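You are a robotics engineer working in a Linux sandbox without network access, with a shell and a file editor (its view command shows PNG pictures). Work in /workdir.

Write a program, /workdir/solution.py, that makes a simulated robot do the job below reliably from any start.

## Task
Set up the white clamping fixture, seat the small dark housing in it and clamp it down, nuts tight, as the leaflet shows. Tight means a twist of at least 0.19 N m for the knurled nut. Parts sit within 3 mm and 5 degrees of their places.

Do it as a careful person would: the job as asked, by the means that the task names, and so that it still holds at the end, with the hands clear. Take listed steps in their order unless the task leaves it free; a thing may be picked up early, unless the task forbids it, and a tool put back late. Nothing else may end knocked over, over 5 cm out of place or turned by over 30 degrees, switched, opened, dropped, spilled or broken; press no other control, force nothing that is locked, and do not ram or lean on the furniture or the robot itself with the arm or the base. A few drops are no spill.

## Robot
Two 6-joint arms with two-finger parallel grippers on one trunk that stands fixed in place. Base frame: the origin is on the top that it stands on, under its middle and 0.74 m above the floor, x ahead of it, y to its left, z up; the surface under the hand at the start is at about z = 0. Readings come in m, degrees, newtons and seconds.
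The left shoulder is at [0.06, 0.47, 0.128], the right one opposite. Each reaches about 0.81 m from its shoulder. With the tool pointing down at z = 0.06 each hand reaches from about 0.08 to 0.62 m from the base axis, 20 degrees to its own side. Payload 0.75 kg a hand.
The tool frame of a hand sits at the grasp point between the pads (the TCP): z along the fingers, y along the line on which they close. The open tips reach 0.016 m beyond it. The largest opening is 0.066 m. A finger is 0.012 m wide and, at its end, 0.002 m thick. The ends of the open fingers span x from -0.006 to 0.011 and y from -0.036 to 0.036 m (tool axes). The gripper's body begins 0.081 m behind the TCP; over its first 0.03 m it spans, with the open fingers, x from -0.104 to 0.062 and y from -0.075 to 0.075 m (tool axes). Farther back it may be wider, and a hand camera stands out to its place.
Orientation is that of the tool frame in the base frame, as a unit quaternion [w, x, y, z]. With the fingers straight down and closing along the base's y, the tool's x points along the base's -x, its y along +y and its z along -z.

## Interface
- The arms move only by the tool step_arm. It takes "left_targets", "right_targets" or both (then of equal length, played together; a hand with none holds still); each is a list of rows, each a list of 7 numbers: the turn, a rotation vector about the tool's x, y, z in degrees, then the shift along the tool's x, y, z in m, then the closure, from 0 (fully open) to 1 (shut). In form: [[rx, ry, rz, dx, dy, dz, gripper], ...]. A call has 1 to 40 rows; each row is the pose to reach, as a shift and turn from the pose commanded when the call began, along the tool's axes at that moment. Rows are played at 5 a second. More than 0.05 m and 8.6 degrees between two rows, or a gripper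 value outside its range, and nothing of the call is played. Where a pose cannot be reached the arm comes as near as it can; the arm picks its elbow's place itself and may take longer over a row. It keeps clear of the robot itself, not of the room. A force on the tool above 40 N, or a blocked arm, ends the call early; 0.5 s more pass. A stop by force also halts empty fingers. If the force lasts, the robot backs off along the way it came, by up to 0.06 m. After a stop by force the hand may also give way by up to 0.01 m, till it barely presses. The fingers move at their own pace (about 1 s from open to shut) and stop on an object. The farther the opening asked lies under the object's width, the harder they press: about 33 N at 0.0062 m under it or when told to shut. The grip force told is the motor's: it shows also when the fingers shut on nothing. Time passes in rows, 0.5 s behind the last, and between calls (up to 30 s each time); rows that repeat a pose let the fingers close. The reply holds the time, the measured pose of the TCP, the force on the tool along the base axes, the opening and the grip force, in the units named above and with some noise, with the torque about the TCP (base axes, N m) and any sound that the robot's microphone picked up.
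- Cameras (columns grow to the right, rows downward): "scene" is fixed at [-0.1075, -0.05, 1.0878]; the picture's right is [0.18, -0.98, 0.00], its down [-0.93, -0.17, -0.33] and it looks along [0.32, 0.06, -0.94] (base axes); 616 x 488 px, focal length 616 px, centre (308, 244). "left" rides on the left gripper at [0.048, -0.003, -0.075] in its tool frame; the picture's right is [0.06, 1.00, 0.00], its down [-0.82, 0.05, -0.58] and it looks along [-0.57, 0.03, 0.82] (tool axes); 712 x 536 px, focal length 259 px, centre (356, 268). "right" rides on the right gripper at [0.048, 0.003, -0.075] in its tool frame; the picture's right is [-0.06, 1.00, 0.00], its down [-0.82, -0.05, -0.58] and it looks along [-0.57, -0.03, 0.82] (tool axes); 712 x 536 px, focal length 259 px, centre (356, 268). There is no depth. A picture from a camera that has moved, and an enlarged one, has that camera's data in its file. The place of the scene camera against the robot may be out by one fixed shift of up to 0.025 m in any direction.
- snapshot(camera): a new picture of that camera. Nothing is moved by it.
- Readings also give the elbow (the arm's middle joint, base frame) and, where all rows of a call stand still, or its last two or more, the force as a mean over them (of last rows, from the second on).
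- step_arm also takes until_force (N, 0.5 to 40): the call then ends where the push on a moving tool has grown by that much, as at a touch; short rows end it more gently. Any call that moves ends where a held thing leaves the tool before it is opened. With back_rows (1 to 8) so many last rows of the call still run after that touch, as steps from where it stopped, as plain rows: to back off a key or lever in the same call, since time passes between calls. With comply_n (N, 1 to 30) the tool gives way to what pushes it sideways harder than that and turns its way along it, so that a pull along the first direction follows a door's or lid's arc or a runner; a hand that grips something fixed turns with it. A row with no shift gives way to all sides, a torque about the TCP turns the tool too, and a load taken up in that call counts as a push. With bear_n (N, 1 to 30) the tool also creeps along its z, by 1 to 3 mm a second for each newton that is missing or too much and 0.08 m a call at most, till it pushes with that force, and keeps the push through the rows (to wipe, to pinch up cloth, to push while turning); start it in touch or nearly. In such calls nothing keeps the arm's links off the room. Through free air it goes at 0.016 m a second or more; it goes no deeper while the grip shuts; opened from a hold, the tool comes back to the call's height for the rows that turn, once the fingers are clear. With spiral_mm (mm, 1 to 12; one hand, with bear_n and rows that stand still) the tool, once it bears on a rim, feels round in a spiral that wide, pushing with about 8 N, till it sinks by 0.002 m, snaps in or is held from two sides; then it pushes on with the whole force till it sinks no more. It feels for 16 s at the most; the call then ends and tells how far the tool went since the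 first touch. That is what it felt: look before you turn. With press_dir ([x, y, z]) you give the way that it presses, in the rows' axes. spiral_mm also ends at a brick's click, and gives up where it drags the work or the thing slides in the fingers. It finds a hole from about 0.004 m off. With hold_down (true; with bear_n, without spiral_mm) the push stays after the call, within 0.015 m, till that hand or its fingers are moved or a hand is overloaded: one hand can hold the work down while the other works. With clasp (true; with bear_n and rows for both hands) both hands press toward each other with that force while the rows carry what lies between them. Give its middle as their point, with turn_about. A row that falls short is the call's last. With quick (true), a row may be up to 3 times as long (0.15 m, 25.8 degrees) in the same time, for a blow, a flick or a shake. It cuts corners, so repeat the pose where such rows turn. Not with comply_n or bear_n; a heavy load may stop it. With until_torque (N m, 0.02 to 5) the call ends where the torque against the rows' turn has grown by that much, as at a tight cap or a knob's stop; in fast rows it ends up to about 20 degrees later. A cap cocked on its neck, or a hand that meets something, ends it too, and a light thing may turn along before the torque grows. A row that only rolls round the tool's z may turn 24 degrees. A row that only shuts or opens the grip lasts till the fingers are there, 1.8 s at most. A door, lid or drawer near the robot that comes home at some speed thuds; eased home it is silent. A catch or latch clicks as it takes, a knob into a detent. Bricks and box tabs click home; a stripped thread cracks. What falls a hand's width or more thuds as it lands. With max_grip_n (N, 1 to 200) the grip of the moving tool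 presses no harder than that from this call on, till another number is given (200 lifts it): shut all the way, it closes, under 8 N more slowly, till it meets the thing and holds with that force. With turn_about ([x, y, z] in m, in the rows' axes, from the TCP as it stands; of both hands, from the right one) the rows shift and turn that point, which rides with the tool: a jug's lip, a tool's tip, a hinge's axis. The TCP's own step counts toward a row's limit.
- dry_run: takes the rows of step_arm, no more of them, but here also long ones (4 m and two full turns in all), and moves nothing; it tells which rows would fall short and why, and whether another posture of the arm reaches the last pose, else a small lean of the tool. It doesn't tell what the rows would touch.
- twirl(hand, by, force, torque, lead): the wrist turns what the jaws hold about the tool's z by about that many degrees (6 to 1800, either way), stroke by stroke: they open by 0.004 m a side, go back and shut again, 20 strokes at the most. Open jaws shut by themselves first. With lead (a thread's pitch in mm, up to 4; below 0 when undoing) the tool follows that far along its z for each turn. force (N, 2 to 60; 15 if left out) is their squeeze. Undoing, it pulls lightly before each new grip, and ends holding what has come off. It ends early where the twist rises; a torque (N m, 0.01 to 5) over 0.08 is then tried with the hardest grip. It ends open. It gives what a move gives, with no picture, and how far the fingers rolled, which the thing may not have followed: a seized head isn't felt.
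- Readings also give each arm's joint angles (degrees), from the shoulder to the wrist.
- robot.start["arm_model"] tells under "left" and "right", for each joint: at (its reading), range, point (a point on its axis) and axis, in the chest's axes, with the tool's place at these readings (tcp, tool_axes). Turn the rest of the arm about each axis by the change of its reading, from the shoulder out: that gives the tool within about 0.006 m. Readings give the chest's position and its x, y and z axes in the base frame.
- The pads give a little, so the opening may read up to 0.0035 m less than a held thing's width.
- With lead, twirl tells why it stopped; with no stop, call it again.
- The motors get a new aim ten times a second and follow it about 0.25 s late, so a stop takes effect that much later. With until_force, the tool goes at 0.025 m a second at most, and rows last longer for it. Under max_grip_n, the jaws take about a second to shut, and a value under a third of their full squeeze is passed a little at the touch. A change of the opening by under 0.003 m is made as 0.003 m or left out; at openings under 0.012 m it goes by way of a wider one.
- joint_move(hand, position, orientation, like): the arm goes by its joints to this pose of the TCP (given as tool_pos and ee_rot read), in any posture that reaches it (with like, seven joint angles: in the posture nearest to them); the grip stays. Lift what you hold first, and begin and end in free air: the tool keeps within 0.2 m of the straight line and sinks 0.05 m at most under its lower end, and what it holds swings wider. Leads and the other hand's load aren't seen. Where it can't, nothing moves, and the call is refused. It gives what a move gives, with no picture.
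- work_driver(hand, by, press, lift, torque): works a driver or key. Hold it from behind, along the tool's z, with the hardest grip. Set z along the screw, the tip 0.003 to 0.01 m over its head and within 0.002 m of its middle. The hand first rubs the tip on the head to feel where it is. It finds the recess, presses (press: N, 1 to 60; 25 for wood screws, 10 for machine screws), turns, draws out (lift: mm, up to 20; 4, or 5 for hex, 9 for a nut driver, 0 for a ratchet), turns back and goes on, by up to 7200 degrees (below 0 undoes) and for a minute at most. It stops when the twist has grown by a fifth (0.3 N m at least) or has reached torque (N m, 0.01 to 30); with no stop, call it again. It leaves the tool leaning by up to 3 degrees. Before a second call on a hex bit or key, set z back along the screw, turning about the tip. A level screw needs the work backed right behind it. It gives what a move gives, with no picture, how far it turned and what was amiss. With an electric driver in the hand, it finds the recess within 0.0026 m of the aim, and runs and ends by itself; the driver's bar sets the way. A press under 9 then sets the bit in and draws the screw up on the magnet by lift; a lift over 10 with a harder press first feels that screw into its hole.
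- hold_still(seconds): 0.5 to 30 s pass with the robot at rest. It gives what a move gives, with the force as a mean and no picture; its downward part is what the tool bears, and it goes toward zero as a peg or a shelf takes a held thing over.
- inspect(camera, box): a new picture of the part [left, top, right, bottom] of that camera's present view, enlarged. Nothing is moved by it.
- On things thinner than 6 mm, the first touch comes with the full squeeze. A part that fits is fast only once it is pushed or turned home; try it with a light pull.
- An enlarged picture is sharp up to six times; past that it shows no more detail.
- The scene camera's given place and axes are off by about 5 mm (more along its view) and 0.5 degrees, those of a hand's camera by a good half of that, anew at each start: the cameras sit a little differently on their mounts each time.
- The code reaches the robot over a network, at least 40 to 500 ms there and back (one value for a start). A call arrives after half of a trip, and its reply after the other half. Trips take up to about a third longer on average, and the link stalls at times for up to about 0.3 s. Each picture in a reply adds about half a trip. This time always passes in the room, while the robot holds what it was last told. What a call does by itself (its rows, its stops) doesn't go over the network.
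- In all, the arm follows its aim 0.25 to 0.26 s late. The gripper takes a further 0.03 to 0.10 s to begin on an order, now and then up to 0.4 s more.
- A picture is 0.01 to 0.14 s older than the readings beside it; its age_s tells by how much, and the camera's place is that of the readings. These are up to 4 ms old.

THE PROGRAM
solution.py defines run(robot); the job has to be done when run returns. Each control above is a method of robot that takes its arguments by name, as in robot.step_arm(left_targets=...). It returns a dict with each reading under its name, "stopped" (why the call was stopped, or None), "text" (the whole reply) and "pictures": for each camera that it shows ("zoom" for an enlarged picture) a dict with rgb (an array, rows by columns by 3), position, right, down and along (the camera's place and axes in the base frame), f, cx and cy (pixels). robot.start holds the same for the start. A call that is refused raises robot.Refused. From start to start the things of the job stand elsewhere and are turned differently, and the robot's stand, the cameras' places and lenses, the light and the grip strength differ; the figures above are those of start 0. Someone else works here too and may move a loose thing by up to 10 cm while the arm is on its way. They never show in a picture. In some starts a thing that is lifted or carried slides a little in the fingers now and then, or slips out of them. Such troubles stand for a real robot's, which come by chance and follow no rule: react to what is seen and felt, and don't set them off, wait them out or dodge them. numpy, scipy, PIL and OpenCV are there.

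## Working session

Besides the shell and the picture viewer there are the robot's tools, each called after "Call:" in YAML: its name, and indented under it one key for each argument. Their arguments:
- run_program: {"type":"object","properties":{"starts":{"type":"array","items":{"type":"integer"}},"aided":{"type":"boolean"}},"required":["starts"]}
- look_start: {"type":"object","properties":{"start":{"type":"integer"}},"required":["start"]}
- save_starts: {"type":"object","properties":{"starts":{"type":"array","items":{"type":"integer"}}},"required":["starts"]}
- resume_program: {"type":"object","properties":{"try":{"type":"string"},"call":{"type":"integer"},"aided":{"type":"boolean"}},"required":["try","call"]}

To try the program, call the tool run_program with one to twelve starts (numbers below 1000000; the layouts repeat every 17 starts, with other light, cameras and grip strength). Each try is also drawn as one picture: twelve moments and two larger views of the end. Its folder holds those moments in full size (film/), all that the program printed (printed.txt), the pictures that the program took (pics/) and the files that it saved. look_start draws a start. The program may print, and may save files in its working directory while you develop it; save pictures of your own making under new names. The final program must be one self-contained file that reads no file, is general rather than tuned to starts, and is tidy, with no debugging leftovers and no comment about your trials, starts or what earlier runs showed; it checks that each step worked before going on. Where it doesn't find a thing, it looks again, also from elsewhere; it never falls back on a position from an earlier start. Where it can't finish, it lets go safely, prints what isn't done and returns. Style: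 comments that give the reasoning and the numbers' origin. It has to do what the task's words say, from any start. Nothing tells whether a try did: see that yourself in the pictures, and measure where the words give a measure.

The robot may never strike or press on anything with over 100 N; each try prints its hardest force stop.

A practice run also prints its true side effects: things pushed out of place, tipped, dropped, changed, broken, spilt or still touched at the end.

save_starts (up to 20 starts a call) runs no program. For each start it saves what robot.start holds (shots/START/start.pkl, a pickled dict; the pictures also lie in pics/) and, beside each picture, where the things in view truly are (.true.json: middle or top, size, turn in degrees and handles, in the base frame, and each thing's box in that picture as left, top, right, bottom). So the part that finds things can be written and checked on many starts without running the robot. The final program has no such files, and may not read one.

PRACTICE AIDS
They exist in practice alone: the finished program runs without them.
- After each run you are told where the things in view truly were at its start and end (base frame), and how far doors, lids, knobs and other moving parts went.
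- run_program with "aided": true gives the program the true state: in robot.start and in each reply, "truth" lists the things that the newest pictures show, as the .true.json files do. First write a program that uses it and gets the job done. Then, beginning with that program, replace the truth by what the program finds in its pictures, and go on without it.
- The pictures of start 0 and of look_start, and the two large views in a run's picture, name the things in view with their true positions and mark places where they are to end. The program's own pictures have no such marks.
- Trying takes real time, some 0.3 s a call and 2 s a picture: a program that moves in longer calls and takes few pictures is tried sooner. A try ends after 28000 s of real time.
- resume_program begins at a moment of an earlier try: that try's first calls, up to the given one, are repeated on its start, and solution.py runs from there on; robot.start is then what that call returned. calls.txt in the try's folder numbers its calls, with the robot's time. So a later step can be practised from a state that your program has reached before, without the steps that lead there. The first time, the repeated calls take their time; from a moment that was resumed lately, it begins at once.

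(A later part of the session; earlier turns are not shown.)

Call:
run_program:
  starts: [72,1034,1035,1036,1037,1038,1039,1040]
  aided: true

```text
start 72: the program ran to its end; ended at 484 s after 221 calls; force stops 0; side effects: none; picture: runs/037_start72/film.png
truly, at the start (base frame, m): locating cup middle [0.243, -0.055, 0.015], turned 127.0 degrees; nose pad middle [0.45, 0.145, 0.024], turned -90.0 degrees; small axle housing middle [0.359, -0.272, 0.068], turned 0.0 degrees; brass packing piece middle [0.352, 0.095, 0.011], turned -89.0 degrees; vee saddle middle [0.476, -0.152, 0.012], turned 160.0 degrees; clamp bar middle [0.203, -0.198, 0.006], turned 162.0 degrees; brass packing piece middle [0.302, 0.142, 0.008], turned -99.0 degrees; vee saddle middle [0.402, 0.231, 0.012], turned 31.0 degrees; clamp bar middle [0.261, -0.158, 0.006], turned 18.0 degrees; thick washer middle [0.273, 0.031, 0.003], turned 60.0 degrees; thick washer middle [0.402, 0.049, 0.003], turned 29.0 degrees; thick washer middle [0.173, 0.193, 0.003], turned -146.0 degrees; thick washer middle [0.167, 0.011, 0.003], turned -165.0 degrees; knurled nut middle [0.48, -0.004, 0.01], turned -70.0 degrees; knurled nut middle [0.09, 0.079, 0.01], turned 124.0 degrees; knurled nut middle [0.296, 0.197, 0.01], turned -36.0 degrees
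truly, at the end (base frame, m): locating cup middle [0.362, -0.12, 0.026], turned -143.0 degrees; nose pad middle [0.363, -0.119, 0.026], turned 62.0 degrees; small axle housing middle [0.359, -0.272, 0.068], turned 0.0 degrees; brass packing piece middle [0.352, 0.095, 0.011], turned -89.0 degrees; vee saddle middle [0.476, -0.152, 0.012], turned 160.0 degrees; clamp bar middle [0.203, -0.198, 0.006], turned 162.0 degrees; brass packing piece middle [0.302, 0.142, 0.008], turned -99.0 degrees; vee saddle middle [0.402, 0.231, 0.012], turned 31.0 degrees; clamp bar middle [0.261, -0.158, 0.006], turned 18.0 degrees; thick washer middle [0.273, 0.031, 0.003], turned 60.0 degrees; thick washer middle [0.402, 0.049, 0.003], turned 29.0 degrees; thick washer middle [0.173, 0.193, 0.003], turned -146.0 degrees; thick washer middle [0.167, 0.011, 0.003], turned -165.0 degrees; knurled nut middle [0.48, -0.004, 0.01], turned -70.0 degrees; knurled nut middle [0.09, 0.079, 0.01], turned 124.0 degrees; knurled nut middle [0.296, 0.197, 0.01], turned -36.0 degrees
[97] Trying again: the nose pad slipped out of the hand (stopped in row 40 (right hand): the held thing left the tool; the commanded pose is now the measured one).
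[156] Trying again: no way to bring a nose pad to its place.
[220] FAILED no way to bring a nose pad to its place

start 1034: the program ran to its end; ended at 807 s after 398 calls; force stops 0; side effects: none; picture: runs/037_start1034/film.png
truly, at the start (base frame, m): locating cup middle [0.332, 0.272, 0.015], turned 139.0 degrees; nose pad middle [0.45, 0.195, 0.024], turned -90.0 degrees; small axle housing middle [0.359, -0.222, 0.068], turned 0.0 degrees; brass packing piece middle [0.34, 0.142, 0.011], turned -98.0 degrees; vee saddle middle [0.238, 0.116, 0.012], turned 163.0 degrees; clamp bar middle [0.214, -0.319, 0.006], turned -147.0 degrees; brass packing piece middle [0.351, 0.192, 0.011], turned -78.0 degrees; vee saddle middle [0.556, 0.329, 0.012], turned -99.0 degrees; clamp bar middle [0.218, -0.226, 0.006], turned 151.0 degrees; thick washer middle [0.037, 0.129, 0.003], turned 129.0 degrees; thick washer middle [0.218, -0.135, 0.003], turned 179.0 degrees; thick washer middle [0.206, 0.314, 0.003], turned 87.0 degrees; thick washer middle [0.18, -0.01, 0.003], turned 142.0 degrees; knurled nut middle [0.162, 0.133, 0.01], turned -34.0 degrees; knurled nut middle [0.156, -0.096, 0.01], turned -12.0 degrees; knurled nut middle [0.489, -0.101, 0.01], turned -170.0 degrees
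truly, at the end (base frame, m): locating cup middle [0.362, -0.07, 0.026], turned -39.0 degrees; nose pad middle [0.362, -0.07, 0.026], turned -20.0 degrees; small axle housing middle [0.236, -0.349, 0.066], turned 12.0 degrees; vee saddle middle [0.37, 0.017, 0.107], turned -90.0 degrees; clamp bar middle [0.207, -0.318, 0.006], turned -146.0 degrees; vee saddle middle [0.37, -0.139, 0.107], turned -90.0 degrees; clamp bar middle [0.218, -0.226, 0.006], turned 151.0 degrees; thick washer middle [0.037, 0.129, 0.003], turned 129.0 degrees; thick washer middle [0.218, -0.135, 0.003], turned 179.0 degrees; thick washer middle [0.206, 0.314, 0.003], turned 87.0 degrees; thick washer middle [0.18, -0.01, 0.003], turned 142.0 degrees; knurled nut middle [0.162, 0.133, 0.01], turned -34.0 degrees; knurled nut middle [0.156, -0.096, 0.01], turned -12.0 degrees; knurled nut middle [0.489, -0.101, 0.01], turned -170.0 degrees; knurled nut middle [0.134, -0.234, 0.01], turned -110.0 degrees; side gear middle [0.26, -0.51, 0.012], turned -90.0 degrees
[195] Trying again: the vee saddle slipped out of the hand (stopped in row 5 (left hand): the held thing left the tool; the commanded pose is now the measured one).
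[278] DROP housing [ 0.363 -0.171  0.342]
[278] Trying again: the housing slipped out of the hand (the held thing left the tool).
[333] Trying again: no way to bring a housing to its place.
[397] FAILED no way to bring a housing to its place

start 1035: the program ran to its end; ended at 950 s after 434 calls; force stops 0; side effects: none; picture: runs/037_start1035/film.png
truly, at the start (base frame, m): locating cup middle [0.262, -0.037, 0.015], turned -73.0 degrees; nose pad middle [0.45, 0.195, 0.024], turned -90.0 degrees; small axle housing middle [0.359, -0.222, 0.068], turned 0.0 degrees; brass packing piece middle [0.354, 0.134, 0.011], turned -87.0 degrees; vee saddle middle [0.214, 0.076, 0.012], turned -74.0 degrees; clamp bar middle [0.321, -0.325, 0.006], turned 101.0 degrees; brass packing piece middle [0.293, 0.221, 0.003], turned -65.0 degrees; vee saddle middle [0.422, 0.275, 0.012], turned 120.0 degrees; clamp bar middle [0.122, -0.251, 0.006], turned 134.0 degrees; thick washer middle [0.108, 0.09, 0.003], turned 178.0 degrees; thick washer middle [0.219, 0.303, 0.003], turned 18.0 degrees; thick washer middle [0.166, -0.038, 0.003], turned 9.0 degrees; thick washer middle [0.227, 0.127, 0.003], turned -94.0 degrees; knurled nut middle [0.493, -0.207, 0.01], turned -161.0 degrees; knurled nut middle [0.311, 0.295, 0.01], turned -5.0 degrees; knurled nut middle [0.218, -0.113, 0.01], turned -25.0 degrees
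truly, at the end (base frame, m): locating cup middle [0.362, -0.069, 0.026], turned 32.0 degrees; nose pad middle [0.362, -0.069, 0.026], turned -67.0 degrees; small axle housing middle [0.465, -0.097, 0.041], turned -83.0 degrees; brass packing piece middle [0.37, -0.139, 0.092], turned 90.0 degrees; vee saddle middle [0.37, -0.139, 0.107], turned -90.0 degrees; clamp bar middle [0.321, -0.325, 0.006], turned 101.0 degrees; brass packing piece middle [0.37, 0.017, 0.092], turned -90.0 degrees; vee saddle middle [0.37, 0.016, 0.107], turned -90.0 degrees; clamp bar middle [0.122, -0.251, 0.006], turned 134.0 degrees; thick washer middle [0.108, 0.09, 0.003], turned 178.0 degrees; thick washer middle [0.219, 0.303, 0.003], turned 18.0 degrees; thick washer middle [0.166, -0.038, 0.003], turned 9.0 degrees; thick washer middle [0.227, 0.127, 0.003], turned -94.0 degrees; knurled nut middle [0.493, -0.207, 0.01], turned -161.0 degrees; knurled nut middle [0.311, 0.295, 0.01], turned -5.0 degrees; knurled nut middle [0.218, -0.113, 0.01], turned -25.0 degrees
[55] Trying again: the locating cup is not where it was seen.
[151] Trying again: the packing piece has turned in the fingers.
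[310] DROP housing [ 0.344 -0.106  0.344]
[310] Trying again: the housing slipped out of the hand (the held thing left the tool).
[369] Trying again: no way to bring a housing to its place.
[433] FAILED no way to bring a housing to its place

start 1036: the program ran to its end; ended at 773 s after 398 calls; force stops 0; side effects: none; picture: runs/037_start1036/film.png
truly, at the start (base frame, m): locating cup middle [0.392, 0.3, 0.015], turned 159.0 degrees; nose pad middle [0.45, 0.195, 0.024], turned -90.0 degrees; small axle housing middle [0.405, -0.323, 0.06], turned -154.0 degrees; brass packing piece middle [0.229, 0.006, 0.003], turned -103.0 degrees; vee saddle middle [0.186, 0.11, 0.012], turned -54.0 degrees; clamp bar middle [0.177, -0.127, 0.006], turned 95.0 degrees; brass packing piece middle [0.321, 0.22, 0.003], turned -93.0 degrees; vee saddle middle [0.129, 0.019, 0.012], turned 165.0 degrees; clamp bar middle [0.135, -0.298, 0.006], turned 4.0 degrees; thick washer middle [0.258, 0.164, 0.003], turned 155.0 degrees; thick washer middle [0.162, 0.31, 0.003], turned 0.0 degrees; thick washer middle [0.217, 0.301, 0.003], turned -86.0 degrees; thick washer middle [0.155, 0.257, 0.003], turned 78.0 degrees; knurled nut middle [0.473, 0.034, 0.01], turned 98.0 degrees; knurled nut middle [0.094, 0.302, 0.01], turned 153.0 degrees; knurled nut middle [0.21, -0.222, 0.01], turned -121.0 degrees
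truly, at the end (base frame, m): locating cup middle [0.362, -0.069, 0.026], turned -34.0 degrees; nose pad middle [0.362, -0.069, 0.026], turned -23.0 degrees; small axle housing middle [0.531, -0.378, 0.033], turned -2.0 degrees; brass packing piece middle [0.37, 0.016, 0.092], turned 90.0 degrees; vee saddle middle [0.37, 0.016, 0.107], turned 90.0 degrees; clamp bar middle [0.177, -0.127, 0.006], turned 95.0 degrees; vee saddle middle [0.369, -0.139, 0.107], turned 90.0 degrees; clamp bar middle [0.135, -0.298, 0.006], turned 4.0 degrees; thick washer middle [0.258, 0.164, 0.003], turned 155.0 degrees; thick washer middle [0.162, 0.31, 0.003], turned 0.0 degrees; thick washer middle [0.217, 0.301, 0.003], turned -86.0 degrees; thick washer middle [0.155, 0.257, 0.003], turned 78.0 degrees; knurled nut middle [0.473, 0.034, 0.01], turned 98.0 degrees; knurled nut middle [0.094, 0.302, 0.01], turned 153.0 degrees; knurled nut middle [0.21, -0.222, 0.01], turned -121.0 degrees; knurled nut middle [0.194, 0.171, 0.01], turned 172.0 degrees
[276] DROP housing [ 0.37  -0.155  0.345]
[276] Trying again: the housing slipped out of the hand (the held thing left the tool).
[333] Trying again: no way to bring a housing to its place.
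[397] FAILED no way to bring a housing to its place

start 1037: the program ran to its end; ended at 846 s after 402 calls; force stops 0; side effects: none; picture: runs/037_start1037/film.png
truly, at the start (base frame, m): locating cup middle [0.271, 0.327, 0.015], turned 95.0 degrees; nose pad middle [0.4, 0.095, 0.024], turned -90.0 degrees; small axle housing middle [0.309, -0.322, 0.068], turned 0.0 degrees; brass packing piece middle [0.189, -0.07, 0.003], turned -98.0 degrees; vee saddle middle [0.077, 0.241, 0.012], turned 179.0 degrees; clamp bar middle [0.449, -0.327, 0.006], turned 39.0 degrees; brass packing piece middle [0.273, 0.108, 0.008], turned -107.0 degrees; vee saddle middle [0.184, 0.217, 0.012], turned 9.0 degrees; clamp bar middle [0.122, -0.142, 0.006], turned -57.0 degrees; thick washer middle [0.066, -0.043, 0.003], turned -148.0 degrees; thick washer middle [0.167, 0.138, 0.003], turned -97.0 degrees; thick washer middle [0.226, -0.017, 0.003], turned -70.0 degrees; thick washer middle [0.129, 0.008, 0.003], turned -179.0 degrees; knurled nut middle [0.409, -0.057, 0.01], turned 175.0 degrees; knurled nut middle [0.08, 0.026, 0.01], turned -115.0 degrees; knurled nut middle [0.176, -0.374, 0.01], turned -140.0 degrees
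truly, at the end (base frame, m): locating cup middle [0.312, -0.169, 0.026], turned -176.0 degrees; nose pad middle [0.312, -0.17, 0.026], turned 41.0 degrees; small axle housing middle [0.318, -0.389, 0.057], turned -56.0 degrees; brass packing piece middle [0.32, -0.083, 0.092], turned -90.0 degrees; vee saddle middle [0.32, -0.239, 0.107], turned 90.0 degrees; clamp bar middle [0.449, -0.327, 0.006], turned 39.0 degrees; brass packing piece middle [0.32, -0.239, 0.092], turned -90.0 degrees; vee saddle middle [0.32, -0.084, 0.107], turned 90.0 degrees; clamp bar middle [0.122, -0.142, 0.006], turned -57.0 degrees; thick washer middle [0.066, -0.043, 0.003], turned -148.0 degrees; thick washer middle [0.167, 0.138, 0.003], turned -97.0 degrees; thick washer middle [0.226, -0.017, 0.003], turned -70.0 degrees; thick washer middle [0.129, 0.008, 0.003], turned -179.0 degrees; knurled nut middle [0.409, -0.057, 0.01], turned 175.0 degrees; knurled nut middle [0.08, 0.026, 0.01], turned -115.0 degrees; knurled nut middle [0.176, -0.374, 0.01], turned -140.0 degrees
[155] Trying again: the packing piece is not where it was seen.
[288] DROP housing [ 0.309 -0.248  0.342]
[288] Trying again: the housing slipped out of the hand (the held thing left the tool).
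[339] Trying again: no way to bring a housing to its place.
[401] FAILED no way to bring a housing to its place

start 1038: the program ran to its end; ended at 946 s after 479 calls; force stops 1, the hardest at 47 N; side effects: none; picture: runs/037_start1038/film.png
truly, at the start (base frame, m): locating cup middle [0.113, 0.151, 0.015], turned 89.0 degrees; nose pad middle [0.35, 0.095, 0.024], turned -90.0 degrees; small axle housing middle [0.259, -0.322, 0.068], turned 0.0 degrees; brass packing piece middle [0.25, 0.019, 0.011], turned -105.0 degrees; vee saddle middle [0.236, 0.236, 0.012], turned 103.0 degrees; clamp bar middle [0.373, -0.186, 0.006], turned 1.0 degrees; brass packing piece middle [0.243, 0.085, 0.011], turned -87.0 degrees; vee saddle middle [0.025, 0.12, 0.012], turned 154.0 degrees; clamp bar middle [-0.002, -0.338, 0.006], turned -83.0 degrees; thick washer middle [0.101, 0.058, 0.003], turned 10.0 degrees; thick washer middle [0.248, 0.144, 0.003], turned 126.0 degrees; thick washer middle [0.121, -0.219, 0.003], turned -73.0 degrees; thick washer middle [0.151, -0.091, 0.003], turned -44.0 degrees; knurled nut middle [0.005, -0.129, 0.01], turned 161.0 degrees; knurled nut middle [0.359, 0.197, 0.01], turned -126.0 degrees; knurled nut middle [0.152, -0.159, 0.01], turned 44.0 degrees
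truly, at the end (base frame, m): locating cup middle [0.262, -0.169, 0.026], turned 154.0 degrees; nose pad middle [0.262, -0.17, 0.026], turned -100.0 degrees; small axle housing middle [0.25, -0.164, 0.092], turned -90.0 degrees; vee saddle middle [0.269, -0.083, 0.107], turned -90.0 degrees; clamp bar middle [0.462, -0.345, 0.006], turned -30.0 degrees; brass packing piece middle [0.27, -0.239, 0.092], turned -90.0 degrees; vee saddle middle [0.269, -0.239, 0.107], turned 90.0 degrees; clamp bar middle [-0.002, -0.338, 0.006], turned -83.0 degrees; thick washer middle [0.101, 0.058, 0.003], turned 10.0 degrees; thick washer middle [0.248, 0.144, 0.003], turned 126.0 degrees; thick washer middle [0.121, -0.219, 0.003], turned -73.0 degrees; thick washer middle [0.151, -0.091, 0.003], turned -44.0 degrees; knurled nut middle [0.005, -0.129, 0.01], turned 161.0 degrees; knurled nut middle [0.359, 0.197, 0.01], turned -126.0 degrees; knurled nut middle [0.152, -0.159, 0.01], turned 44.0 degrees; knurled nut middle [0.089, -0.039, 0.01], turned 27.0 degrees
[69] Trying again: the locating cup slipped out of the hand (stopped in row 8 (right hand): the held thing left the tool; the commanded pose is now the measured one).
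[120] Trying again: the nose pad slipped out of the hand (stopped in row 5 (right hand): the held thing left the tool; the commanded pose is now the measured one).
[331] Trying again: the right arm stopped: stopped in row 8 (right hand): the force on the tool passed its limit at 47 N (the readings are from after the stop); the commanded pose is now the measured one.
[361] DROP housing [ 0.232 -0.188  0.228]
[361] Trying again: the housing slipped out of the hand (the held thing left the tool).
[416] Trying again: no way to bring a housing to its place.
[478] FAILED no way to bring a housing to its place

start 1039: the program ran to its end; ended at 823 s after 409 calls; force stops 0; side effects: none; picture: runs/037_start1039/film.png
truly, at the start (base frame, m): locating cup middle [0.206, -0.048, 0.015], turned -134.0 degrees; nose pad middle [0.45, 0.095, 0.024], turned -90.0 degrees; small axle housing middle [0.359, -0.322, 0.068], turned 0.0 degrees; brass packing piece middle [0.374, 0.005, 0.007], turned -80.0 degrees; vee saddle middle [0.1, 0.056, 0.012], turned -26.0 degrees; clamp bar middle [0.171, -0.312, 0.006], turned -151.0 degrees; brass packing piece middle [0.372, 0.083, 0.01], turned -91.0 degrees; vee saddle middle [0.346, 0.195, 0.012], turned 172.0 degrees; clamp bar middle [0.246, -0.437, 0.006], turned -25.0 degrees; thick washer middle [0.486, 0.168, 0.003], turned 76.0 degrees; thick washer middle [0.086, -0.017, 0.003], turned -130.0 degrees; thick washer middle [0.231, -0.288, 0.003], turned -65.0 degrees; thick washer middle [0.154, 0.13, 0.003], turned 19.0 degrees; knurled nut middle [0.229, 0.201, 0.01], turned -18.0 degrees; knurled nut middle [0.257, -0.119, 0.01], turned 177.0 degrees; knurled nut middle [0.272, 0.124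, 0.01], turned -98.0 degrees
truly, at the end (base frame, m): locating cup middle [0.362, -0.17, 0.026], turned -59.0 degrees; small axle housing middle [0.351, -0.163, 0.092], turned -90.0 degrees; vee saddle middle [0.37, -0.24, 0.107], turned -90.0 degrees; clamp bar middle [0.171, -0.312, 0.006], turned -151.0 degrees; brass packing piece middle [0.37, -0.24, 0.092], turned -90.0 degrees; vee saddle middle [0.37, -0.083, 0.107], turned 90.0 degrees; clamp bar middle [0.246, -0.437, 0.006], turned -25.0 degrees; thick washer middle [0.486, 0.168, 0.003], turned 76.0 degrees; thick washer middle [0.086, -0.017, 0.003], turned -130.0 degrees; thick washer middle [0.231, -0.288, 0.003], turned -65.0 degrees; thick washer middle [0.154, 0.13, 0.003], turned 19.0 degrees; knurled nut middle [0.229, 0.201, 0.01], turned -18.0 degrees; knurled nut middle [0.257, -0.119, 0.01], turned 177.0 degrees; knurled nut middle [0.272, 0.124, 0.01], turned -98.0 degrees; knurled nut middle [0.306, -0.442, 0.01], turned -128.0 degrees; pinion gear middle [0.345, -0.521, 0.024], turned 180.0 degrees
[160] Trying again: the packing piece has turned in the fingers.
[293] DROP housing [ 0.33  -0.182  0.242]
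[293] Trying again: the housing slipped out of the hand (the held thing left the tool).
[346] Trying again: no way to bring a housing to its place.
[408] FAILED no way to bring a housing to its place

start 1040: the program ran to its end; ended at 725 s after 353 calls; force stops 0; side effects: none; picture: runs/037_start1040/film.png
truly, at the start (base frame, m): locating cup middle [0.174, 0.196, 0.015], turned 34.0 degrees; nose pad middle [0.45, 0.195, 0.024], turned -90.0 degrees; small axle housing middle [0.374, -0.298, 0.06], turned -33.0 degrees; brass packing piece middle [0.342, 0.136, 0.011], turned -75.0 degrees; vee saddle middle [0.23, -0.028, 0.012], turned -122.0 degrees; clamp bar middle [0.172, 0.095, 0.006], turned 141.0 degrees; brass packing piece middle [0.325, 0.226, 0.003], turned -68.0 degrees; vee saddle middle [0.111, 0.291, 0.012], turned 19.0 degrees; clamp bar middle [0.245, -0.11, 0.006], turned -98.0 degrees; thick washer middle [0.376, 0.282, 0.003], turned 111.0 degrees; thick washer middle [0.499, 0.297, 0.003], turned -152.0 degrees; thick washer middle [0.387, 0.077, 0.003], turned 4.0 degrees; thick washer middle [0.429, 0.307, 0.003], turned -132.0 degrees; knurled nut middle [0.229, -0.204, 0.01], turned 18.0 degrees; knurled nut middle [0.179, -0.18, 0.01], turned 179.0 degrees; knurled nut middle [0.212, -0.316, 0.01], turned 67.0 degrees
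truly, at the end (base frame, m): locating cup middle [0.362, -0.069, 0.026], turned -116.0 degrees; nose pad middle [0.361, -0.069, 0.026], turned -114.0 degrees; small axle housing middle [0.492, -0.212, 0.07], turned -52.0 degrees; brass packing piece middle [0.37, 0.017, 0.092], turned -90.0 degrees; vee saddle middle [0.37, 0.016, 0.107], turned 90.0 degrees; clamp bar middle [0.172, 0.095, 0.006], turned 141.0 degrees; vee saddle middle [0.369, -0.139, 0.107], turned -90.0 degrees; clamp bar middle [0.245, -0.11, 0.006], turned -98.0 degrees; thick washer middle [0.376, 0.282, 0.003], turned 111.0 degrees; thick washer middle [0.499, 0.297, 0.003], turned -152.0 degrees; thick washer middle [0.387, 0.077, 0.003], turned 4.0 degrees; thick washer middle [0.429, 0.307, 0.003], turned -132.0 degrees; knurled nut middle [0.229, -0.204, 0.01], turned 18.0 degrees; knurled nut middle [0.179, -0.18, 0.01], turned 179.0 degrees; knurled nut middle [0.212, -0.316, 0.01], turned 67.0 degrees; knurled nut middle [0.093, -0.117, 0.01], turned 113.0 degrees
[235] DROP housing [ 0.38  -0.255  0.343]
[235] Trying again: the housing slipped out of the hand (the held thing left the tool).
[288] Trying again: no way to bring a housing to its place.
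[352] FAILED no way to bring a housing to its place
```

```bash
cd /workdir; ls; wc -l src/*; cat src/i_job.py
```

```text
dev
old
pics
runs
shots
solution.py
src
start0
tmp
   168 src/a_geometry.py
   225 src/b_fit.py
   202 src/c_things.py
   309 src/d_arm.py
   106 src/e_room.py
   265 src/f_see.py
   177 src/g_bench.py
   221 src/h_plan.py
   532 src/i_job.py
  2205 total


# ---------------------------------------------------------------- the job

class Job:
    def __init__(self, robot):
        self.link = Link(robot)
        self.bench = Bench(self.link)
        self.parked = set()
        self.seated = {}
        self.lost_near = None
        self.rounds = 0  # of tightening
        self.steps = [('find the fixture and the parts', 'get_ready')]
        for seat in SEATS:
            if seat.kind is HOUSING:
                self.steps.append(('make room round the housing', 'clear_the_way'))
            self.steps.append((f'put on a {seat.kind.name}', 'screw_on' if seat.kind is NUT else 'fill', seat))
        self.steps += [('tighten the nuts', 'tighten'), ('take the hands away', 'withdraw')]

    # -- moving

    def checked(self, arm, stopped):
        """Raises Trouble if a move was cut short or the part in the hand is gone."""
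        if arm.part is not None and (arm.gap < 0.3 * min(arm.part.kind.width, 0.012) or 'left the' in (stopped or '')):
            part, arm.part = arm.part, None
            part.failed_grips.append(axes(arm.tool()))
            self.bench.loose.remove(part)
            self.bench.slipped.append(part)
            self.lost_near = place(arm.tool()) * (1, 1, 0)
            raise Slip(f'the {part.kind.name} slipped out of the hand ({stopped})')
        if stopped:
            raise Trouble(f'the {arm.side} arm stopped: {stopped}')

    def line(self, arm, T, step=0.02, **options):
        self.checked(arm, arm.line(T, step, **options))

    def travel(self, arm, T, gap=None):
        """Takes the tool to a pose by a free way. Only one arm is out at a time; the other waits beside its foot."""
        for other in self.bench.arms:
            if other is not arm and self.parked:
                self.park(other)
        self.parked.discard(arm)
        arm.renew_aim()
        self.checked(arm, arm.follow(Relief(self.bench.things()).route(arm, arm.within(arm.solve(T)), gap), gap=gap))

    def park(self, arm):
        if arm not in self.parked:
            arm.renew_aim()
            T = pose(pointing_down(arm.outward * 10 * DEG), (0.28, arm.outward * 0.52, 0.28))
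            self.checked(arm, arm.follow(Relief(self.bench.things()).route(arm, arm.solve(T))))
            self.parked.add(arm)

    # -- getting to know the bench

    def get_ready(self):
        bench = self.bench
        for arm in bench.arms:
            self.park(arm)
            bench.measure_fingers(arm)
        bench.fixture, bench.loose = None, []
        if not bench.upset:
            bench.survey()
        hidden = bench.fixture is None
        if hidden:
            self.look_for_fixture()
        for arm in bench.arms:
            self.calibrate(arm)
        if hidden:
            self.withdraw()
            bench.survey()
        self.search(KINDS)
        note('stock', parts=[(p.kind.name, p.T, p.score) for p in bench.loose], fixture=bench.fixture)  # DEV

    def look_for_fixture(self):
        """With the hands, from higher up than anything stands on the bench. Seen in part, it may fit the wrong way round."""
        best = Fit(pose())
        for side, arm in itertools.product((0.18, 0.06, 0.3), self.bench.arms):
            self.travel(arm, pose(pointing_down(0), (0.28, arm.outward * side, 0.3)))
            fit = find_fixture(self.bench.look(arm))
            note('survey', support=fit.support, T=fit.T)  # DEV
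            best = best_of([best, fit]) if fit.points > 150 else best
            if best.support > 0.85:
                break
        if best.support < 0.65:
            raise Trouble('the fixture is not to be seen')
        self.bench.fixture = on_mat(best.T)

    def calibrate(self, arm):
        """Looks at the fixture from six quite different postures, and learns from that where the hand truly is."""
        bench, good = self.bench, 0
        # Turn of the waist from the fixture, how far short of it and how high the wrist is, and the camera's yaw.
        for side, short, height, yaw in ((0, 0.04, 0.5, 0), (-16, 0.03, 0.43, 10), (0, 0.2, 0.4, -50),
                                         (16, 0.02, 0.44, -90), (-6, 0.03, 0.43, -160), (4, 0.02, 0.46, 45)):
            middle = apply(bench.fixture, 0.05 * Z)
            way = (middle - arm.shoulder) * (1, 1, 0)
            radius = min(length(way), np.sqrt(0.6 ** 2 - (height - arm.shoulder[2]) ** 2)) - short
            wrist = (arm.shoulder + radius * rot(Z, side * arm.outward * DEG) @ unit(way)) * (1, 1, 0) + height * Z
            R = pointing(middle - wrist, heading(bench.fixture) + yaw * arm.outward * DEG)
            T = pose(R, wrist + arm.HAND * R[:, 2])
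            if Relief(bench.things()).room(arm, arm.within(arm.solve(T))[None], arm.gap)[0] < 0.015:
                continue
            self.travel(arm, T)
            view = bench.look(arm)
            fit = bench.fit_fixture(view, [3 * DEG] * 3 + [0.02] * 3, (24, 16, 12, 8, 5, 3, 2))
            if fit.support < 0.65 or not good:
                fit = best_of([fit, find_fixture(view, bench.fixture)])
            if fit.support > 0.6 and fit.points > 150:
                bench.sight(arm, view, fit)
                bench.calibrate()
                good += 1
        if good < 3:
            raise Trouble(f'the {arm.side} hand does not see the fixture')

    def search(self, kinds):
        """Looks for the missing parts of these kinds: with the scene camera, then with the hands from place to place."""
        bench, near, self.lost_near = self.bench, self.lost_near, None
        for arm in bench.arms:
            self.park(arm)
        for point in box((0.12, 0.42), (-0.42, -0.14, 0.14, 0.42), [0]):
            bench.take_stock(bench.overview(point, 0.42), kinds)
        # First where the robot's head, the studs and the housing hide most from the scene camera.
        places = np.vstack([box([0.1], (0.12, -0.12), [0]), apply(bench.fixture, box([0.11], (0.1, -0.2), [0])),
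                            box((0.2, 0.42), (0.35, -0.35, 0.1, -0.1, 0.5, -0.5), [0]), box([0.03], (0.28, -0.28), [0])])
        if near is not None:
            places = np.vstack([near, places[length(places - near).argsort()]])
        for point in places:
            if not bench.lacking(kinds):
                break
            arm, T = viewpoint(bench, point, 0.19)
            if arm is not None:
                self.travel(arm, T, arm.OPENING)
                bench.take_stock(bench.look(arm), bench.lacking(kinds))

    # -- handling a part

    def look_at_load(self, arm, anew=False):
        """Measures how the part lies in the hand; it may have turned as the fingers shut, or slid since."""
        part, tool = arm.part, arm.tool()
        kind, T = part.kind, tool @ part.held
        view = self.bench.look(arm, apply(T, kind.height * Z), min(1.15 * kind.size + 0.02, 0.17))
        # Between the pads it can turn about the fingers' line and slide along them, and little else.
        grip = apply(tool, TIP - 0.003 * Z)
        freedom = np.block([[axes(tool), np.zeros((3, 3))], [np.cross(axes(tool).T, place(T) - grip).T, axes(tool)]])
        freedom = freedom * np.r_[np.array([4, 6, 3]) * DEG, np.array([3, 0.5, 1.5]) * MM]
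        spread = freedom @ freedom.T
        # Most likely it lies as it did. A wide search could take the edges of what is behind it for its own.
        fit = fit_shape(kind.shape, view, T, spread, view.pixels_for((1.2, 1, 0.8), place(T)))
        if anew or fit.support < 0.7:
            fit = best_of([fit, fit_part(view, kind, [T], spread)])
        if fit.support < 0.75:
            changes = [(0, turn, 0, shift, 0, 0) for turn, shift in ((1.2, 0), (-1.2, 0), (3, 0), (-3, 0), (0, 1.3), (0, -1.3))]
            guesses = [nudged(T, freedom @ change) for change in np.array(changes)]
            if anew and kind is not HOUSING:
                roll = np.arctan2(part.held[1, 2], -part.held[2, 2])
                guesses += [turned(T, rot(tool[:3, 0], flat - roll), apply(T, kind.height / 2 * Z))
                            for flat in ([0] if abs(roll) < 14 * DEG else [0, roll / 2, np.sign(roll) * np.pi / 2])]
            fit = best_of([fit, fit_part(view, kind, guesses, spread)])
        note('load', kind=kind.name, before=part.held, after=inverse(tool) @ fit.T, support=fit.support, gap=arm.gap)  # DEV
        if fit.support > 0.35:
            part.held = inverse(tool) @ fit.T
        part.T = tool @ part.held
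        return fit.support > 0.35

    def look_closely(self, arm, part):
        """Renews the pose of the part in front of the hand."""
        bench, kind = self.bench, part.kind
        stance, T = part.stance()
        view = bench.look(arm, apply(T, stance.height * Z), kind.size + 0.04)
        found = [seen for seen in find_parts(view, kind, bench.ground(), bench.upset, True)
                 if length((seen.middle - part.middle)[:2]) < 0.025]
        if not found:
            rolled = [T @ pose(p=way * MM * Y) for way in (range(-16, 17, 4) if stance is LYING_CUP else [0])]
            fit = fit_part(view, stance, rolled, [0.02, 0.02, 0.1, 0.005, 0.005, 0.003])
            note('again', kind=stance.name, support=fit.support, moved=difference(fit.T, T))  # DEV
            if fit.support > max(stance.sure, 0.6) and not mistaken(view, fit.T, kind):
                found = [Part(kind, fit.T @ inverse(T) @ part.T)]
        if not found:
            bench.doubt(part)
            bench.take_stock(bench.look(arm), AMBER if kind in AMBER else [kind])
            self.lost_near = place(part.T) * (1, 1, 0) if bench.lacking([kind]) else None
            raise Trouble(f'the {kind.name} is not where it was seen')
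        note('pick', kind=kind.name, before=part.T, after=found[0].T, tool=arm.tool())  # DEV
        part.T, part.doubts, part.score = found[0].T, 0, max(part.score, 1)
        bench.settle(part)

    def come_down(self, arm, z):
        """Lowers the fingertips to this level, and eases off if they press on what lies there."""
        self.checked(arm, arm.lower(TIP, z, 1.2 * MM))
        for _ in range(3):
            if arm.read('contact_force')[2] > arm.BUMP:
                arm.line(raised(arm.tool(), 0.5 * MM), free=False)

    def pick(self, arm, part, onward):
        """onward: what each of the part's grips will cost later on."""
        bench = self.bench
        for attempt in range(3):
            kind = part.stance()[0]
            tools, cost = picks(arm, Relief(bench.things(without=[part])), part)
            T, cost = cheapest(tools, cost + onward[:, None])
            if not np.isfinite(cost):
                raise Trouble(f'the {arm.side} hand can not get at the {kind.name}')
            behind = T @ pose(p=-LOOK_BACK * Z)
            move = difference(behind, arm.tool())
            if attempt and length(move[3:]) < 0.015 and length(move[:3]) < 12 * DEG:
                break
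            part.failed_grips.append(axes(T))  # till it has worked
            self.travel(arm, behind, arm.OPENING if kind is HOUSING else kind.gap)
            part.failed_grips.pop()
            self.look_closely(arm, part)
        part.failed_grips.append(axes(T))
        # Stop just over the part, correct, then go down.
        over = kind.height - kind.tips + 3 * MM
        self.line(arm, raised(T, over), gap=kind.gap)
        arm.trim(raised(T, over), TIP, 0.7 * MM if kind.round else 1.2 * MM)
        # Heights are known to some 2 mm only. So for a thin part the tips aim lower, and stop on what it lies on.
        self.come_down(arm, apply(T, TIP)[2] - max(0, 6.5 * MM - (kind.height - kind.tips)))
        if apply(arm.tool(), TIP)[2] - apply(T, TIP)[2] > max(4 * MM, 0.6 * (kind.height - kind.tips)):
            raise Trouble(f'the fingers do not get down beside the {kind.name}')
        if arm.grip(kind.width - 4 * MM if kind is PAD else 0):
            arm.line(raised(arm.tool(), 1 * MM), free=False)
            arm.grip(kind.width - 4 * MM if kind is PAD else 0)
        note('grip', kind=kind.name, want=T, got=arm.tool(), gap=arm.gap, force=arm.read('grasp_force'), F=arm.read('contact_force'))  # DEV
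        if not 0.3 * min(kind.width, 0.012) < arm.gap < kind.width + 5 * MM or arm.read('grasp_force') < 3:
            raise Trouble(f'the fingers shut to {arm.gap / MM:.0f} mm on the {kind.name}')
        part.failed_grips.pop()
        held = inverse(arm.tool()) @ part.T
        if part.kind.round:
            held = held @ pose(rot(Z, np.arctan2(held[1, 1], held[1, 0])))  # its x is put along the fingers' line
        middle = apply(held, part.kind.height / 2 * Z if kind is not HOUSING else apply(inverse(part.T) @ T, TIP))
        arm.part, part.held = part, shifted(held, -middle[1] * Y)
        self.line(arm, raised(arm.tool(), 0.015), 0.008, free=False)
        self.line(arm, raised(arm.tool(), 0.03 if kind is HOUSING else 0.015))
        self.look_at_load(arm, anew=True)

    def let_go(self, arm, part, away):
        """Opens the fingers a little and shifts them away."""
        arm.part, part.T, part.held = None, arm.tool() @ part.held, None
        arm.grip(HOUSING.gap if part.kind is HOUSING else min(arm.gap + LET_GO, arm.OPENING))
        self.line(arm, shifted(arm.tool(), away), free=False)

    def put_down(self, arm, taker, onward=0):
        part = arm.part
        for _ in range(3):
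            T, held = resting_place(self.bench, arm, taker, onward), part.held
            self.travel(arm, raised(T, 0.025))
            self.look_at_load(arm)
            # The hand has room to make up for a little turn in the fingers; a bigger one calls for a new plan.
            if length(difference(part.held, held)[:3]) < 8 * DEG:
                T = T @ held @ inverse(part.held)
                break
        T = raised(T, -apply(T, lowest_points(arm))[:, 2].min())
        self.line(arm, raised(T, 0.008), 0.01)
        # From a rolled hand it would slide down the lower finger and tumble, so it is pressed on the mat first.
        self.come_down(arm, apply(T, TIP)[2] - 6 * MM * abs(T[2, 1]))
        self.let_go(arm, part, -0.03 * T[:3, 2])  # along the fingers: one of them may be under the part
        part.T = on_mat(part.T) if tilt(part.T) < 60 * DEG else part.T
        part.handed_over_by, part.failed_grips = None if taker is arm else arm, []

    def aim_at(self, arm, seat, fixture):
        """The tool pose, nearest to the present one, that has the held part in its seat."""
        part, goal = arm.part, fixture @ seat.T
        turn = wrap(heading(arm.tool() @ part.held) - heading(goal), 2 * np.pi / len(seat.kind.turns))
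        yaw = heading(arm.tool() @ part.held) - heading(goal) - (0 if seat.kind.round else turn)
        return goal @ pose(rot(Z, yaw)) @ inverse(part.held)

    def line_up(self, arm, seat, planned):
        """From the hover, brings the part to just over its entry. Returns the tool's pose for the seated part.

        Part and fixture are measured by the same camera from the same spot, so that the arm's errors cancel.
        """
        bench, part = self.bench, arm.part
        self.look_at_load(arm)
        view = bench.look(arm)
        view.ignore(part.kind.shape, part.T)
        fit = bench.fit_fixture(view)
        fixture = fit.T if fit.support > 0.5 else bench.fixture
        T = self.aim_at(arm, seat, fixture)
        note('aim', kind=part.kind.name, fixture=bench.fixture, local=fit.T, support=fit.support, points=fit.points, T=T)  # DEV
        room = Relief(bench.things()).room(arm, arm.solve(raised(T, np.array([seat.release, seat.entry]))), arm.gap)
        if length(difference(T, planned)[:2]) > (12 if room.min() > 0 else 2) * DEG:
            raise Trouble(f'the {part.kind.name} has turned in the fingers')
        if apart(T, arm.tool()) > 4 * MM:
            self.line(arm, raised(T, seat.hover))
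        self.line(arm, raised(T, seat.entry + 4 * MM), 0.008)
        if part.kind is HOUSING:
            self.look_at_load(arm)
            T = self.aim_at(arm, seat, fixture)
        return T

    @staticmethod
    def tipped(part, entry):
        """Whether a part has caught on its entry, at this level, and has tipped or slid in the fingers instead of going in."""
        if part.kind in STRAPS and apply(part.T, box((-29, 29), [0], [0]) * MM)[:, 2].max() > entry - 3 * MM:
            return True
        return tilt(part.T) > (20 if part.kind.round else 10) * DEG  # the tilt of a round part is hard to measure

    def feed_in(self, arm, seat, planned):
        """Takes the part from the hover down to where it is let go."""
        part, kind = arm.part, seat.kind
        for attempt in range(6):
            T = self.line_up(arm, seat, planned)
            held = part.held

            def height():
                return (arm.tool() @ held)[2, 3] - (T @ held)[2, 3]

            # Later tries feel round the place, in case the pictures are misread in the same way each time.
            arm.trim(shifted(T, (attempt > 1) * 1.2 * MM * rot(Z, 1.6 * attempt) @ X), place(held), 0.5 * MM)
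            # The arm is soft, about 1 N a mm: a part that is caught on the entry is pressed gently, and stays high.
            depth = max(seat.entry - 8 * MM, seat.release)
            self.checked(arm, arm.lower(place(held), (T @ held)[2, 3] + depth, 3 * MM))
            note('enter', kind=kind.name, short=height() - seat.inside, off=difference(arm.tool() @ held, T @ held), force=arm.read('contact_force'))  # DEV
            if height() < seat.inside and (kind is PAD or not self.look_at_load(arm) or not self.tipped(part, (T @ held)[2, 3] + seat.entry)):
                break
            self.line(arm, raised(arm.tool(), seat.hover - height()), free=False)
        else:
            raise Trouble(f'the {kind.name} does not go in')
        part.held = held
        if depth > seat.release + 0.1 * MM:
            self.line(arm, raised(T, seat.release), 0.012, free=False)
        note('seated', kind=kind.name, short=height() - seat.release, off=difference(arm.tool() @ part.held, T @ part.held), force=arm.read('contact_force'))  # DEV

    def insert(self, arm, seat, planned):
        part = arm.part
        self.travel(arm, raised(planned, seat.hover))
        try:
            self.feed_in(arm, seat, planned)
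        except Slip:
            # It may well have fallen into its seat.
            self.bench.loose.append(part)
            self.lost_near = None
        clear = planned[2, 3] + min(seat.hover, seat.entry + 0.02) + 0.01
        self.let_go(arm, part, max(clear - arm.tool()[2, 3], 0.005) * Z)
        self.confirm(arm, part, seat)

    def is_at(self, arm, kind, goal):
        """Whether the hand sees a part at this pose on the fixture. The fixture, seen from the same spot, refines the calibration."""
        bench = self.bench
        arm.grip(arm.OPENING)
        view = bench.look(arm)
        fit = bench.fit_fixture(view)
        if fit.support > 0.6 and fit.points > 100:
            bench.sight(arm, view, fit)
            bench.calibrate()
        goal = bench.fixture @ goal
        view = bench.look(arm, apply(goal, kind.height * Z), min(1.15 * kind.size + 0.02, 0.17))
        if kind is PAD:
            # Down in the cup its edge is in the shade, but its colour shows.
            share = np.average(view.colour('red'), weights=kind.shape.silhouette(view, goal) * (1 - view.blind) + 1e-6)
            note('pad', share=share)  # DEV
            return share > 0.2
        fit = fit_part(view, kind, [goal], [0.05, 0.05, 0.03, 0.001, 0.001, 0.004])
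        note('confirm', kind=kind.name, support=fit.support, error=difference(fit.T, goal), points=fit.points)  # DEV
        return fit.support > 0.5

    def confirm(self, arm, part, seat):
        """Checks in a picture that the part is in its seat; if it is not seen there, once more from another side."""
        bench, kind = self.bench, seat.kind
        goal = raised(seat.T, THREAD_START - seat.T[2, 3]) if kind is NUT else seat.T
        part.T = bench.fixture @ goal
        bench.loose.remove(part)
        bench.placed.append(part)
        self.seated[seat] = part
        if not self.is_at(arm, kind, goal):
            arm, T = viewpoint(bench, apply(part.T, kind.height * Z), max(0.05, 0.2 - part.T[2, 3]), unlike=arm.tool())
            if arm is not None:
                self.travel(arm, T, arm.OPENING)
            if arm is None or not self.is_at(arm, kind, goal):
                self.write_off(seat)

    def write_off(self, seat):
        part = self.seated.pop(seat)
        self.bench.placed.remove(part)
        self.lost_near = place(part.T) * (1, 1, 0)
        raise Trouble(f'the {part.kind.name} is not in its place')

    def fill(self, seat):
        """Brings one part to its seat, by way of the mat if no single grip does for both ends."""
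        bench, kind = self.bench, seat.kind
        for _ in range(7):
            if seat in self.seated:
                return
            if self.lost_near is not None or all(part.doubts for part in bench.spare(kind)):
                self.search([kind])
            arm, part, onward, seater, later = choose(bench, seat)
            self.pick(arm, part, onward)
            T, cost = cheapest(*placings(arm, Relief(bench.things()), seat, bench.fixture, part.held[None]))
            note('plan', kind=kind.name, side=arm.side, cost=cost, relay=later.min() + RELAY, slant=slant(T))  # DEV
            if cost <= later.min() + RELAY + 0.5:
                return self.insert(arm, seat, T)
            self.put_down(arm, seater, later)
        raise Trouble(f'no grip of the {kind.name} suits its place')

    def clear_the_way(self):
        for arm, part in hemmed_in(self.bench):
            self.pick(arm, part, np.zeros(len(grips(part.kind))))
            self.put_down(arm, arm)

    # -- nuts

    def wind(self, arm, seat, level, step):
        """Turns a nut down to this level, by this angle a row, or till it begins to bear.

        The wrist alone turns, stroke by stroke, while the nut slides down between the pads. (The robot's own twirl
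        lets this soft arm sink with every stroke.) The turns, counted from the thread's start, tell the nut's
        height better than a picture from above.
        """
        nut, end = self.seated[seat], 160 * DEG
        while nut.T[2, 3] > level + 0.05 * MM and not nut.bears:
            self.checked(arm, arm.play([arm.aim] + [arm.spun(-end)] * 3, [NUT.gap] * 3 + [0]))
            if arm.gap < NUT.width / 2 and nut.T[2, 3] > THREAD_START - THREAD_LEAD:
                self.write_off(seat)
            self.check_nut_grip(arm)
            stroke = min(2 * np.pi * (nut.T[2, 3] - level) / THREAD_LEAD, 2 * end)
            stopped = arm.play(np.linspace(arm.aim, arm.spun(stroke - end), 2 + int(stroke / step))[1:], until_torque=0.18)
            nut.T = raised(nut.T, -THREAD_LEAD * (arm.joints()[5] + end) / (2 * np.pi))
            note('stroke', z=nut.T[2, 3] / MM, tip=apply(arm.tool(), TIP * Z) / MM, slant=slant(arm.tool()) / DEG, gap=arm.gap / MM, F=arm.read('contact_force'), M=arm.twist, stopped=stopped and stopped[:30])  # DEV
            nut.bears = 'torque' in (stopped or '') and nut.T[2, 3] < seat.T[2, 3] + 4 * MM
            self.checked(arm, None if nut.bears else stopped)

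    def check_nut_grip(self, arm):
        if abs(arm.gap - NUT.width) > 5 * MM:
            raise Trouble(f'the fingers shut to {arm.gap / MM:.0f} mm on a nut')

    def draw_tight(self, arm, nut):
        """Turns a nut in small steps till it is tight. Returns how far it has given since it last was, or infinity.

        A stop on torque comes so late that the fingers would roll off a tight nut; so the twist is read at rest.
        The knurl grips best with the fingers turned as they were the last time.
        """
        before, nut.tight_at = nut.tight_at, None
        start = -50 * DEG if before is None else wrap(before, np.pi) - 8 * DEG
        self.checked(arm, arm.play([arm.aim, arm.spun(start - 10 * DEG), arm.spun(start), arm.spun(start)], NUT.gap))
        friction = arm.twist
        self.checked(arm, arm.grip(0))
        self.check_nut_grip(arm)
        most, best = 0, start
        for spin in np.arange(start + 4 * DEG, min(start + 100 * DEG, 164 * DEG), 4 * DEG):
            self.checked(arm, arm.play([arm.spun(spin)] * 2))
            twist = arm.twist - friction
            most, best = max((most, best), (twist, spin))
            note('step', angle=(spin - start) / DEG, spin=(arm.joints()[5] - start) / DEG, twist=twist, friction=friction, gap=arm.gap / MM, F=arm.read('contact_force'), yaw=[t['yaw'] for t in self.link.state.get('truth', []) if 'nut' in t['name'] and length(t['centre'] - place(arm.tool())) < 0.03])  # DEV
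            # 0.19 N m are asked for, and the reading is good to some 0.03. Where the twist falls again, the pads slip.
            if twist > 0.28 or most > max(0.24, twist + 0.09):
                nut.tight_at = best
                break
        return np.inf if before is None or nut.tight_at is None else best - start - 8 * DEG

    def turn_nut(self, seat, level, firmly):
        """Turns a nut down to this level; firmly: and draws it tight if it bears. Returns how far it gave then."""
        nut, angle = self.seated[seat], np.inf
        arm, T = round_stud(self.bench, nut, THREAD_START - MM, self.bench.arms)
        _, above = round_stud(self.bench, nut, THREAD_START + NUT.height + 8 * MM, [arm])
        self.travel(arm, above, NUT.gap)
        arm.trim(above, TIP * Z, 1.2 * MM)
        self.line(arm, T, 0.008)
        arm.trim(T, 0.008 * Z, 0.7 * MM)
        self.wind(arm, seat, level, (10 if firmly else 23) * DEG)
        if firmly and nut.bears:
            angle = self.draw_tight(arm, nut)
        arm.grip(NUT.gap)
        self.checked(arm, arm.follow(arm.straight(pose(axes(above) @ rot(Z, arm.joints()[5] - arm.solve(above)[5]), place(above))), 0.015, free=False))
        note('nut', k=SEATS.index(seat) - 13, z=nut.T[2, 3] / MM, angle=angle / DEG, bears=nut.bears)  # DEV
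        return angle

    def screw_on(self, seat):
        """Puts a nut on and runs it down to just over its washer."""
        self.fill(seat)
        self.turn_nut(seat, seat.T[2, 3] + MM, False)

    def tighten(self):
        """The bars rock on the housing, and the housing on its soft pad. So the nuts are drawn down crosswise,
        a millimetre a round, till none of them gives any more."""
        seats = [SEATS[k] for k in (-4, -1, -3, -2)]
        while self.rounds < 9:
            given = [self.turn_nut(seat, seat.T[2, 3] - self.rounds * MM, True) for seat in seats]
            self.rounds += 1
            if max(given) < 14 * DEG:
                return
        raise Trouble('the nuts do not get tight')

    # -- the whole job

    def recover(self):
        """Frees the hands after a step has gone wrong."""
        for arm in self.bench.arms:
            if arm not in self.parked:
                if arm.part is None:
                    arm.grip(min(arm.gap + 0.012, arm.OPENING))
                arm.line(raised(arm.tool(), 0.03), free=False)
                if arm.part is not None:
                    self.put_down(arm, arm)

    def persist(self, step, *arguments, tries=8):
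        for attempt in range(tries):
            try:
                if attempt:
                    self.recover()
                return step(*arguments)
            except Trouble as trouble:
                if attempt == tries - 1:
                    raise
                print(f'Trying again: {trouble}.')
                self.bench.upset = True

    def give_up(self, trouble):
        left = collections.Counter(step[0] for step in self.steps)
        print(f'Giving up: {trouble}. Not done:', '; '.join(what + f' ({n} times)' * (n > 1) for what, n in left.items()) + '.')
        for step in (self.recover, self.withdraw):
            try:
                self.persist(step, tries=2)
            except Trouble as trouble:
                print(f'The hands are not clear: {trouble}.')

    def withdraw(self):
        for arm in self.bench.arms:
            self.park(arm)

    def work(self):
        while self.steps:
            checkpoint(self, self.steps[0][0])  # DEV
            _, step, *arguments = self.steps[0]
            self.persist(getattr(self, step), *arguments)
            self.steps.pop(0)


def run(robot):
    job = Job(robot)
    try:
        job.work()
    except Trouble as trouble:
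        job.give_up(trouble)
```

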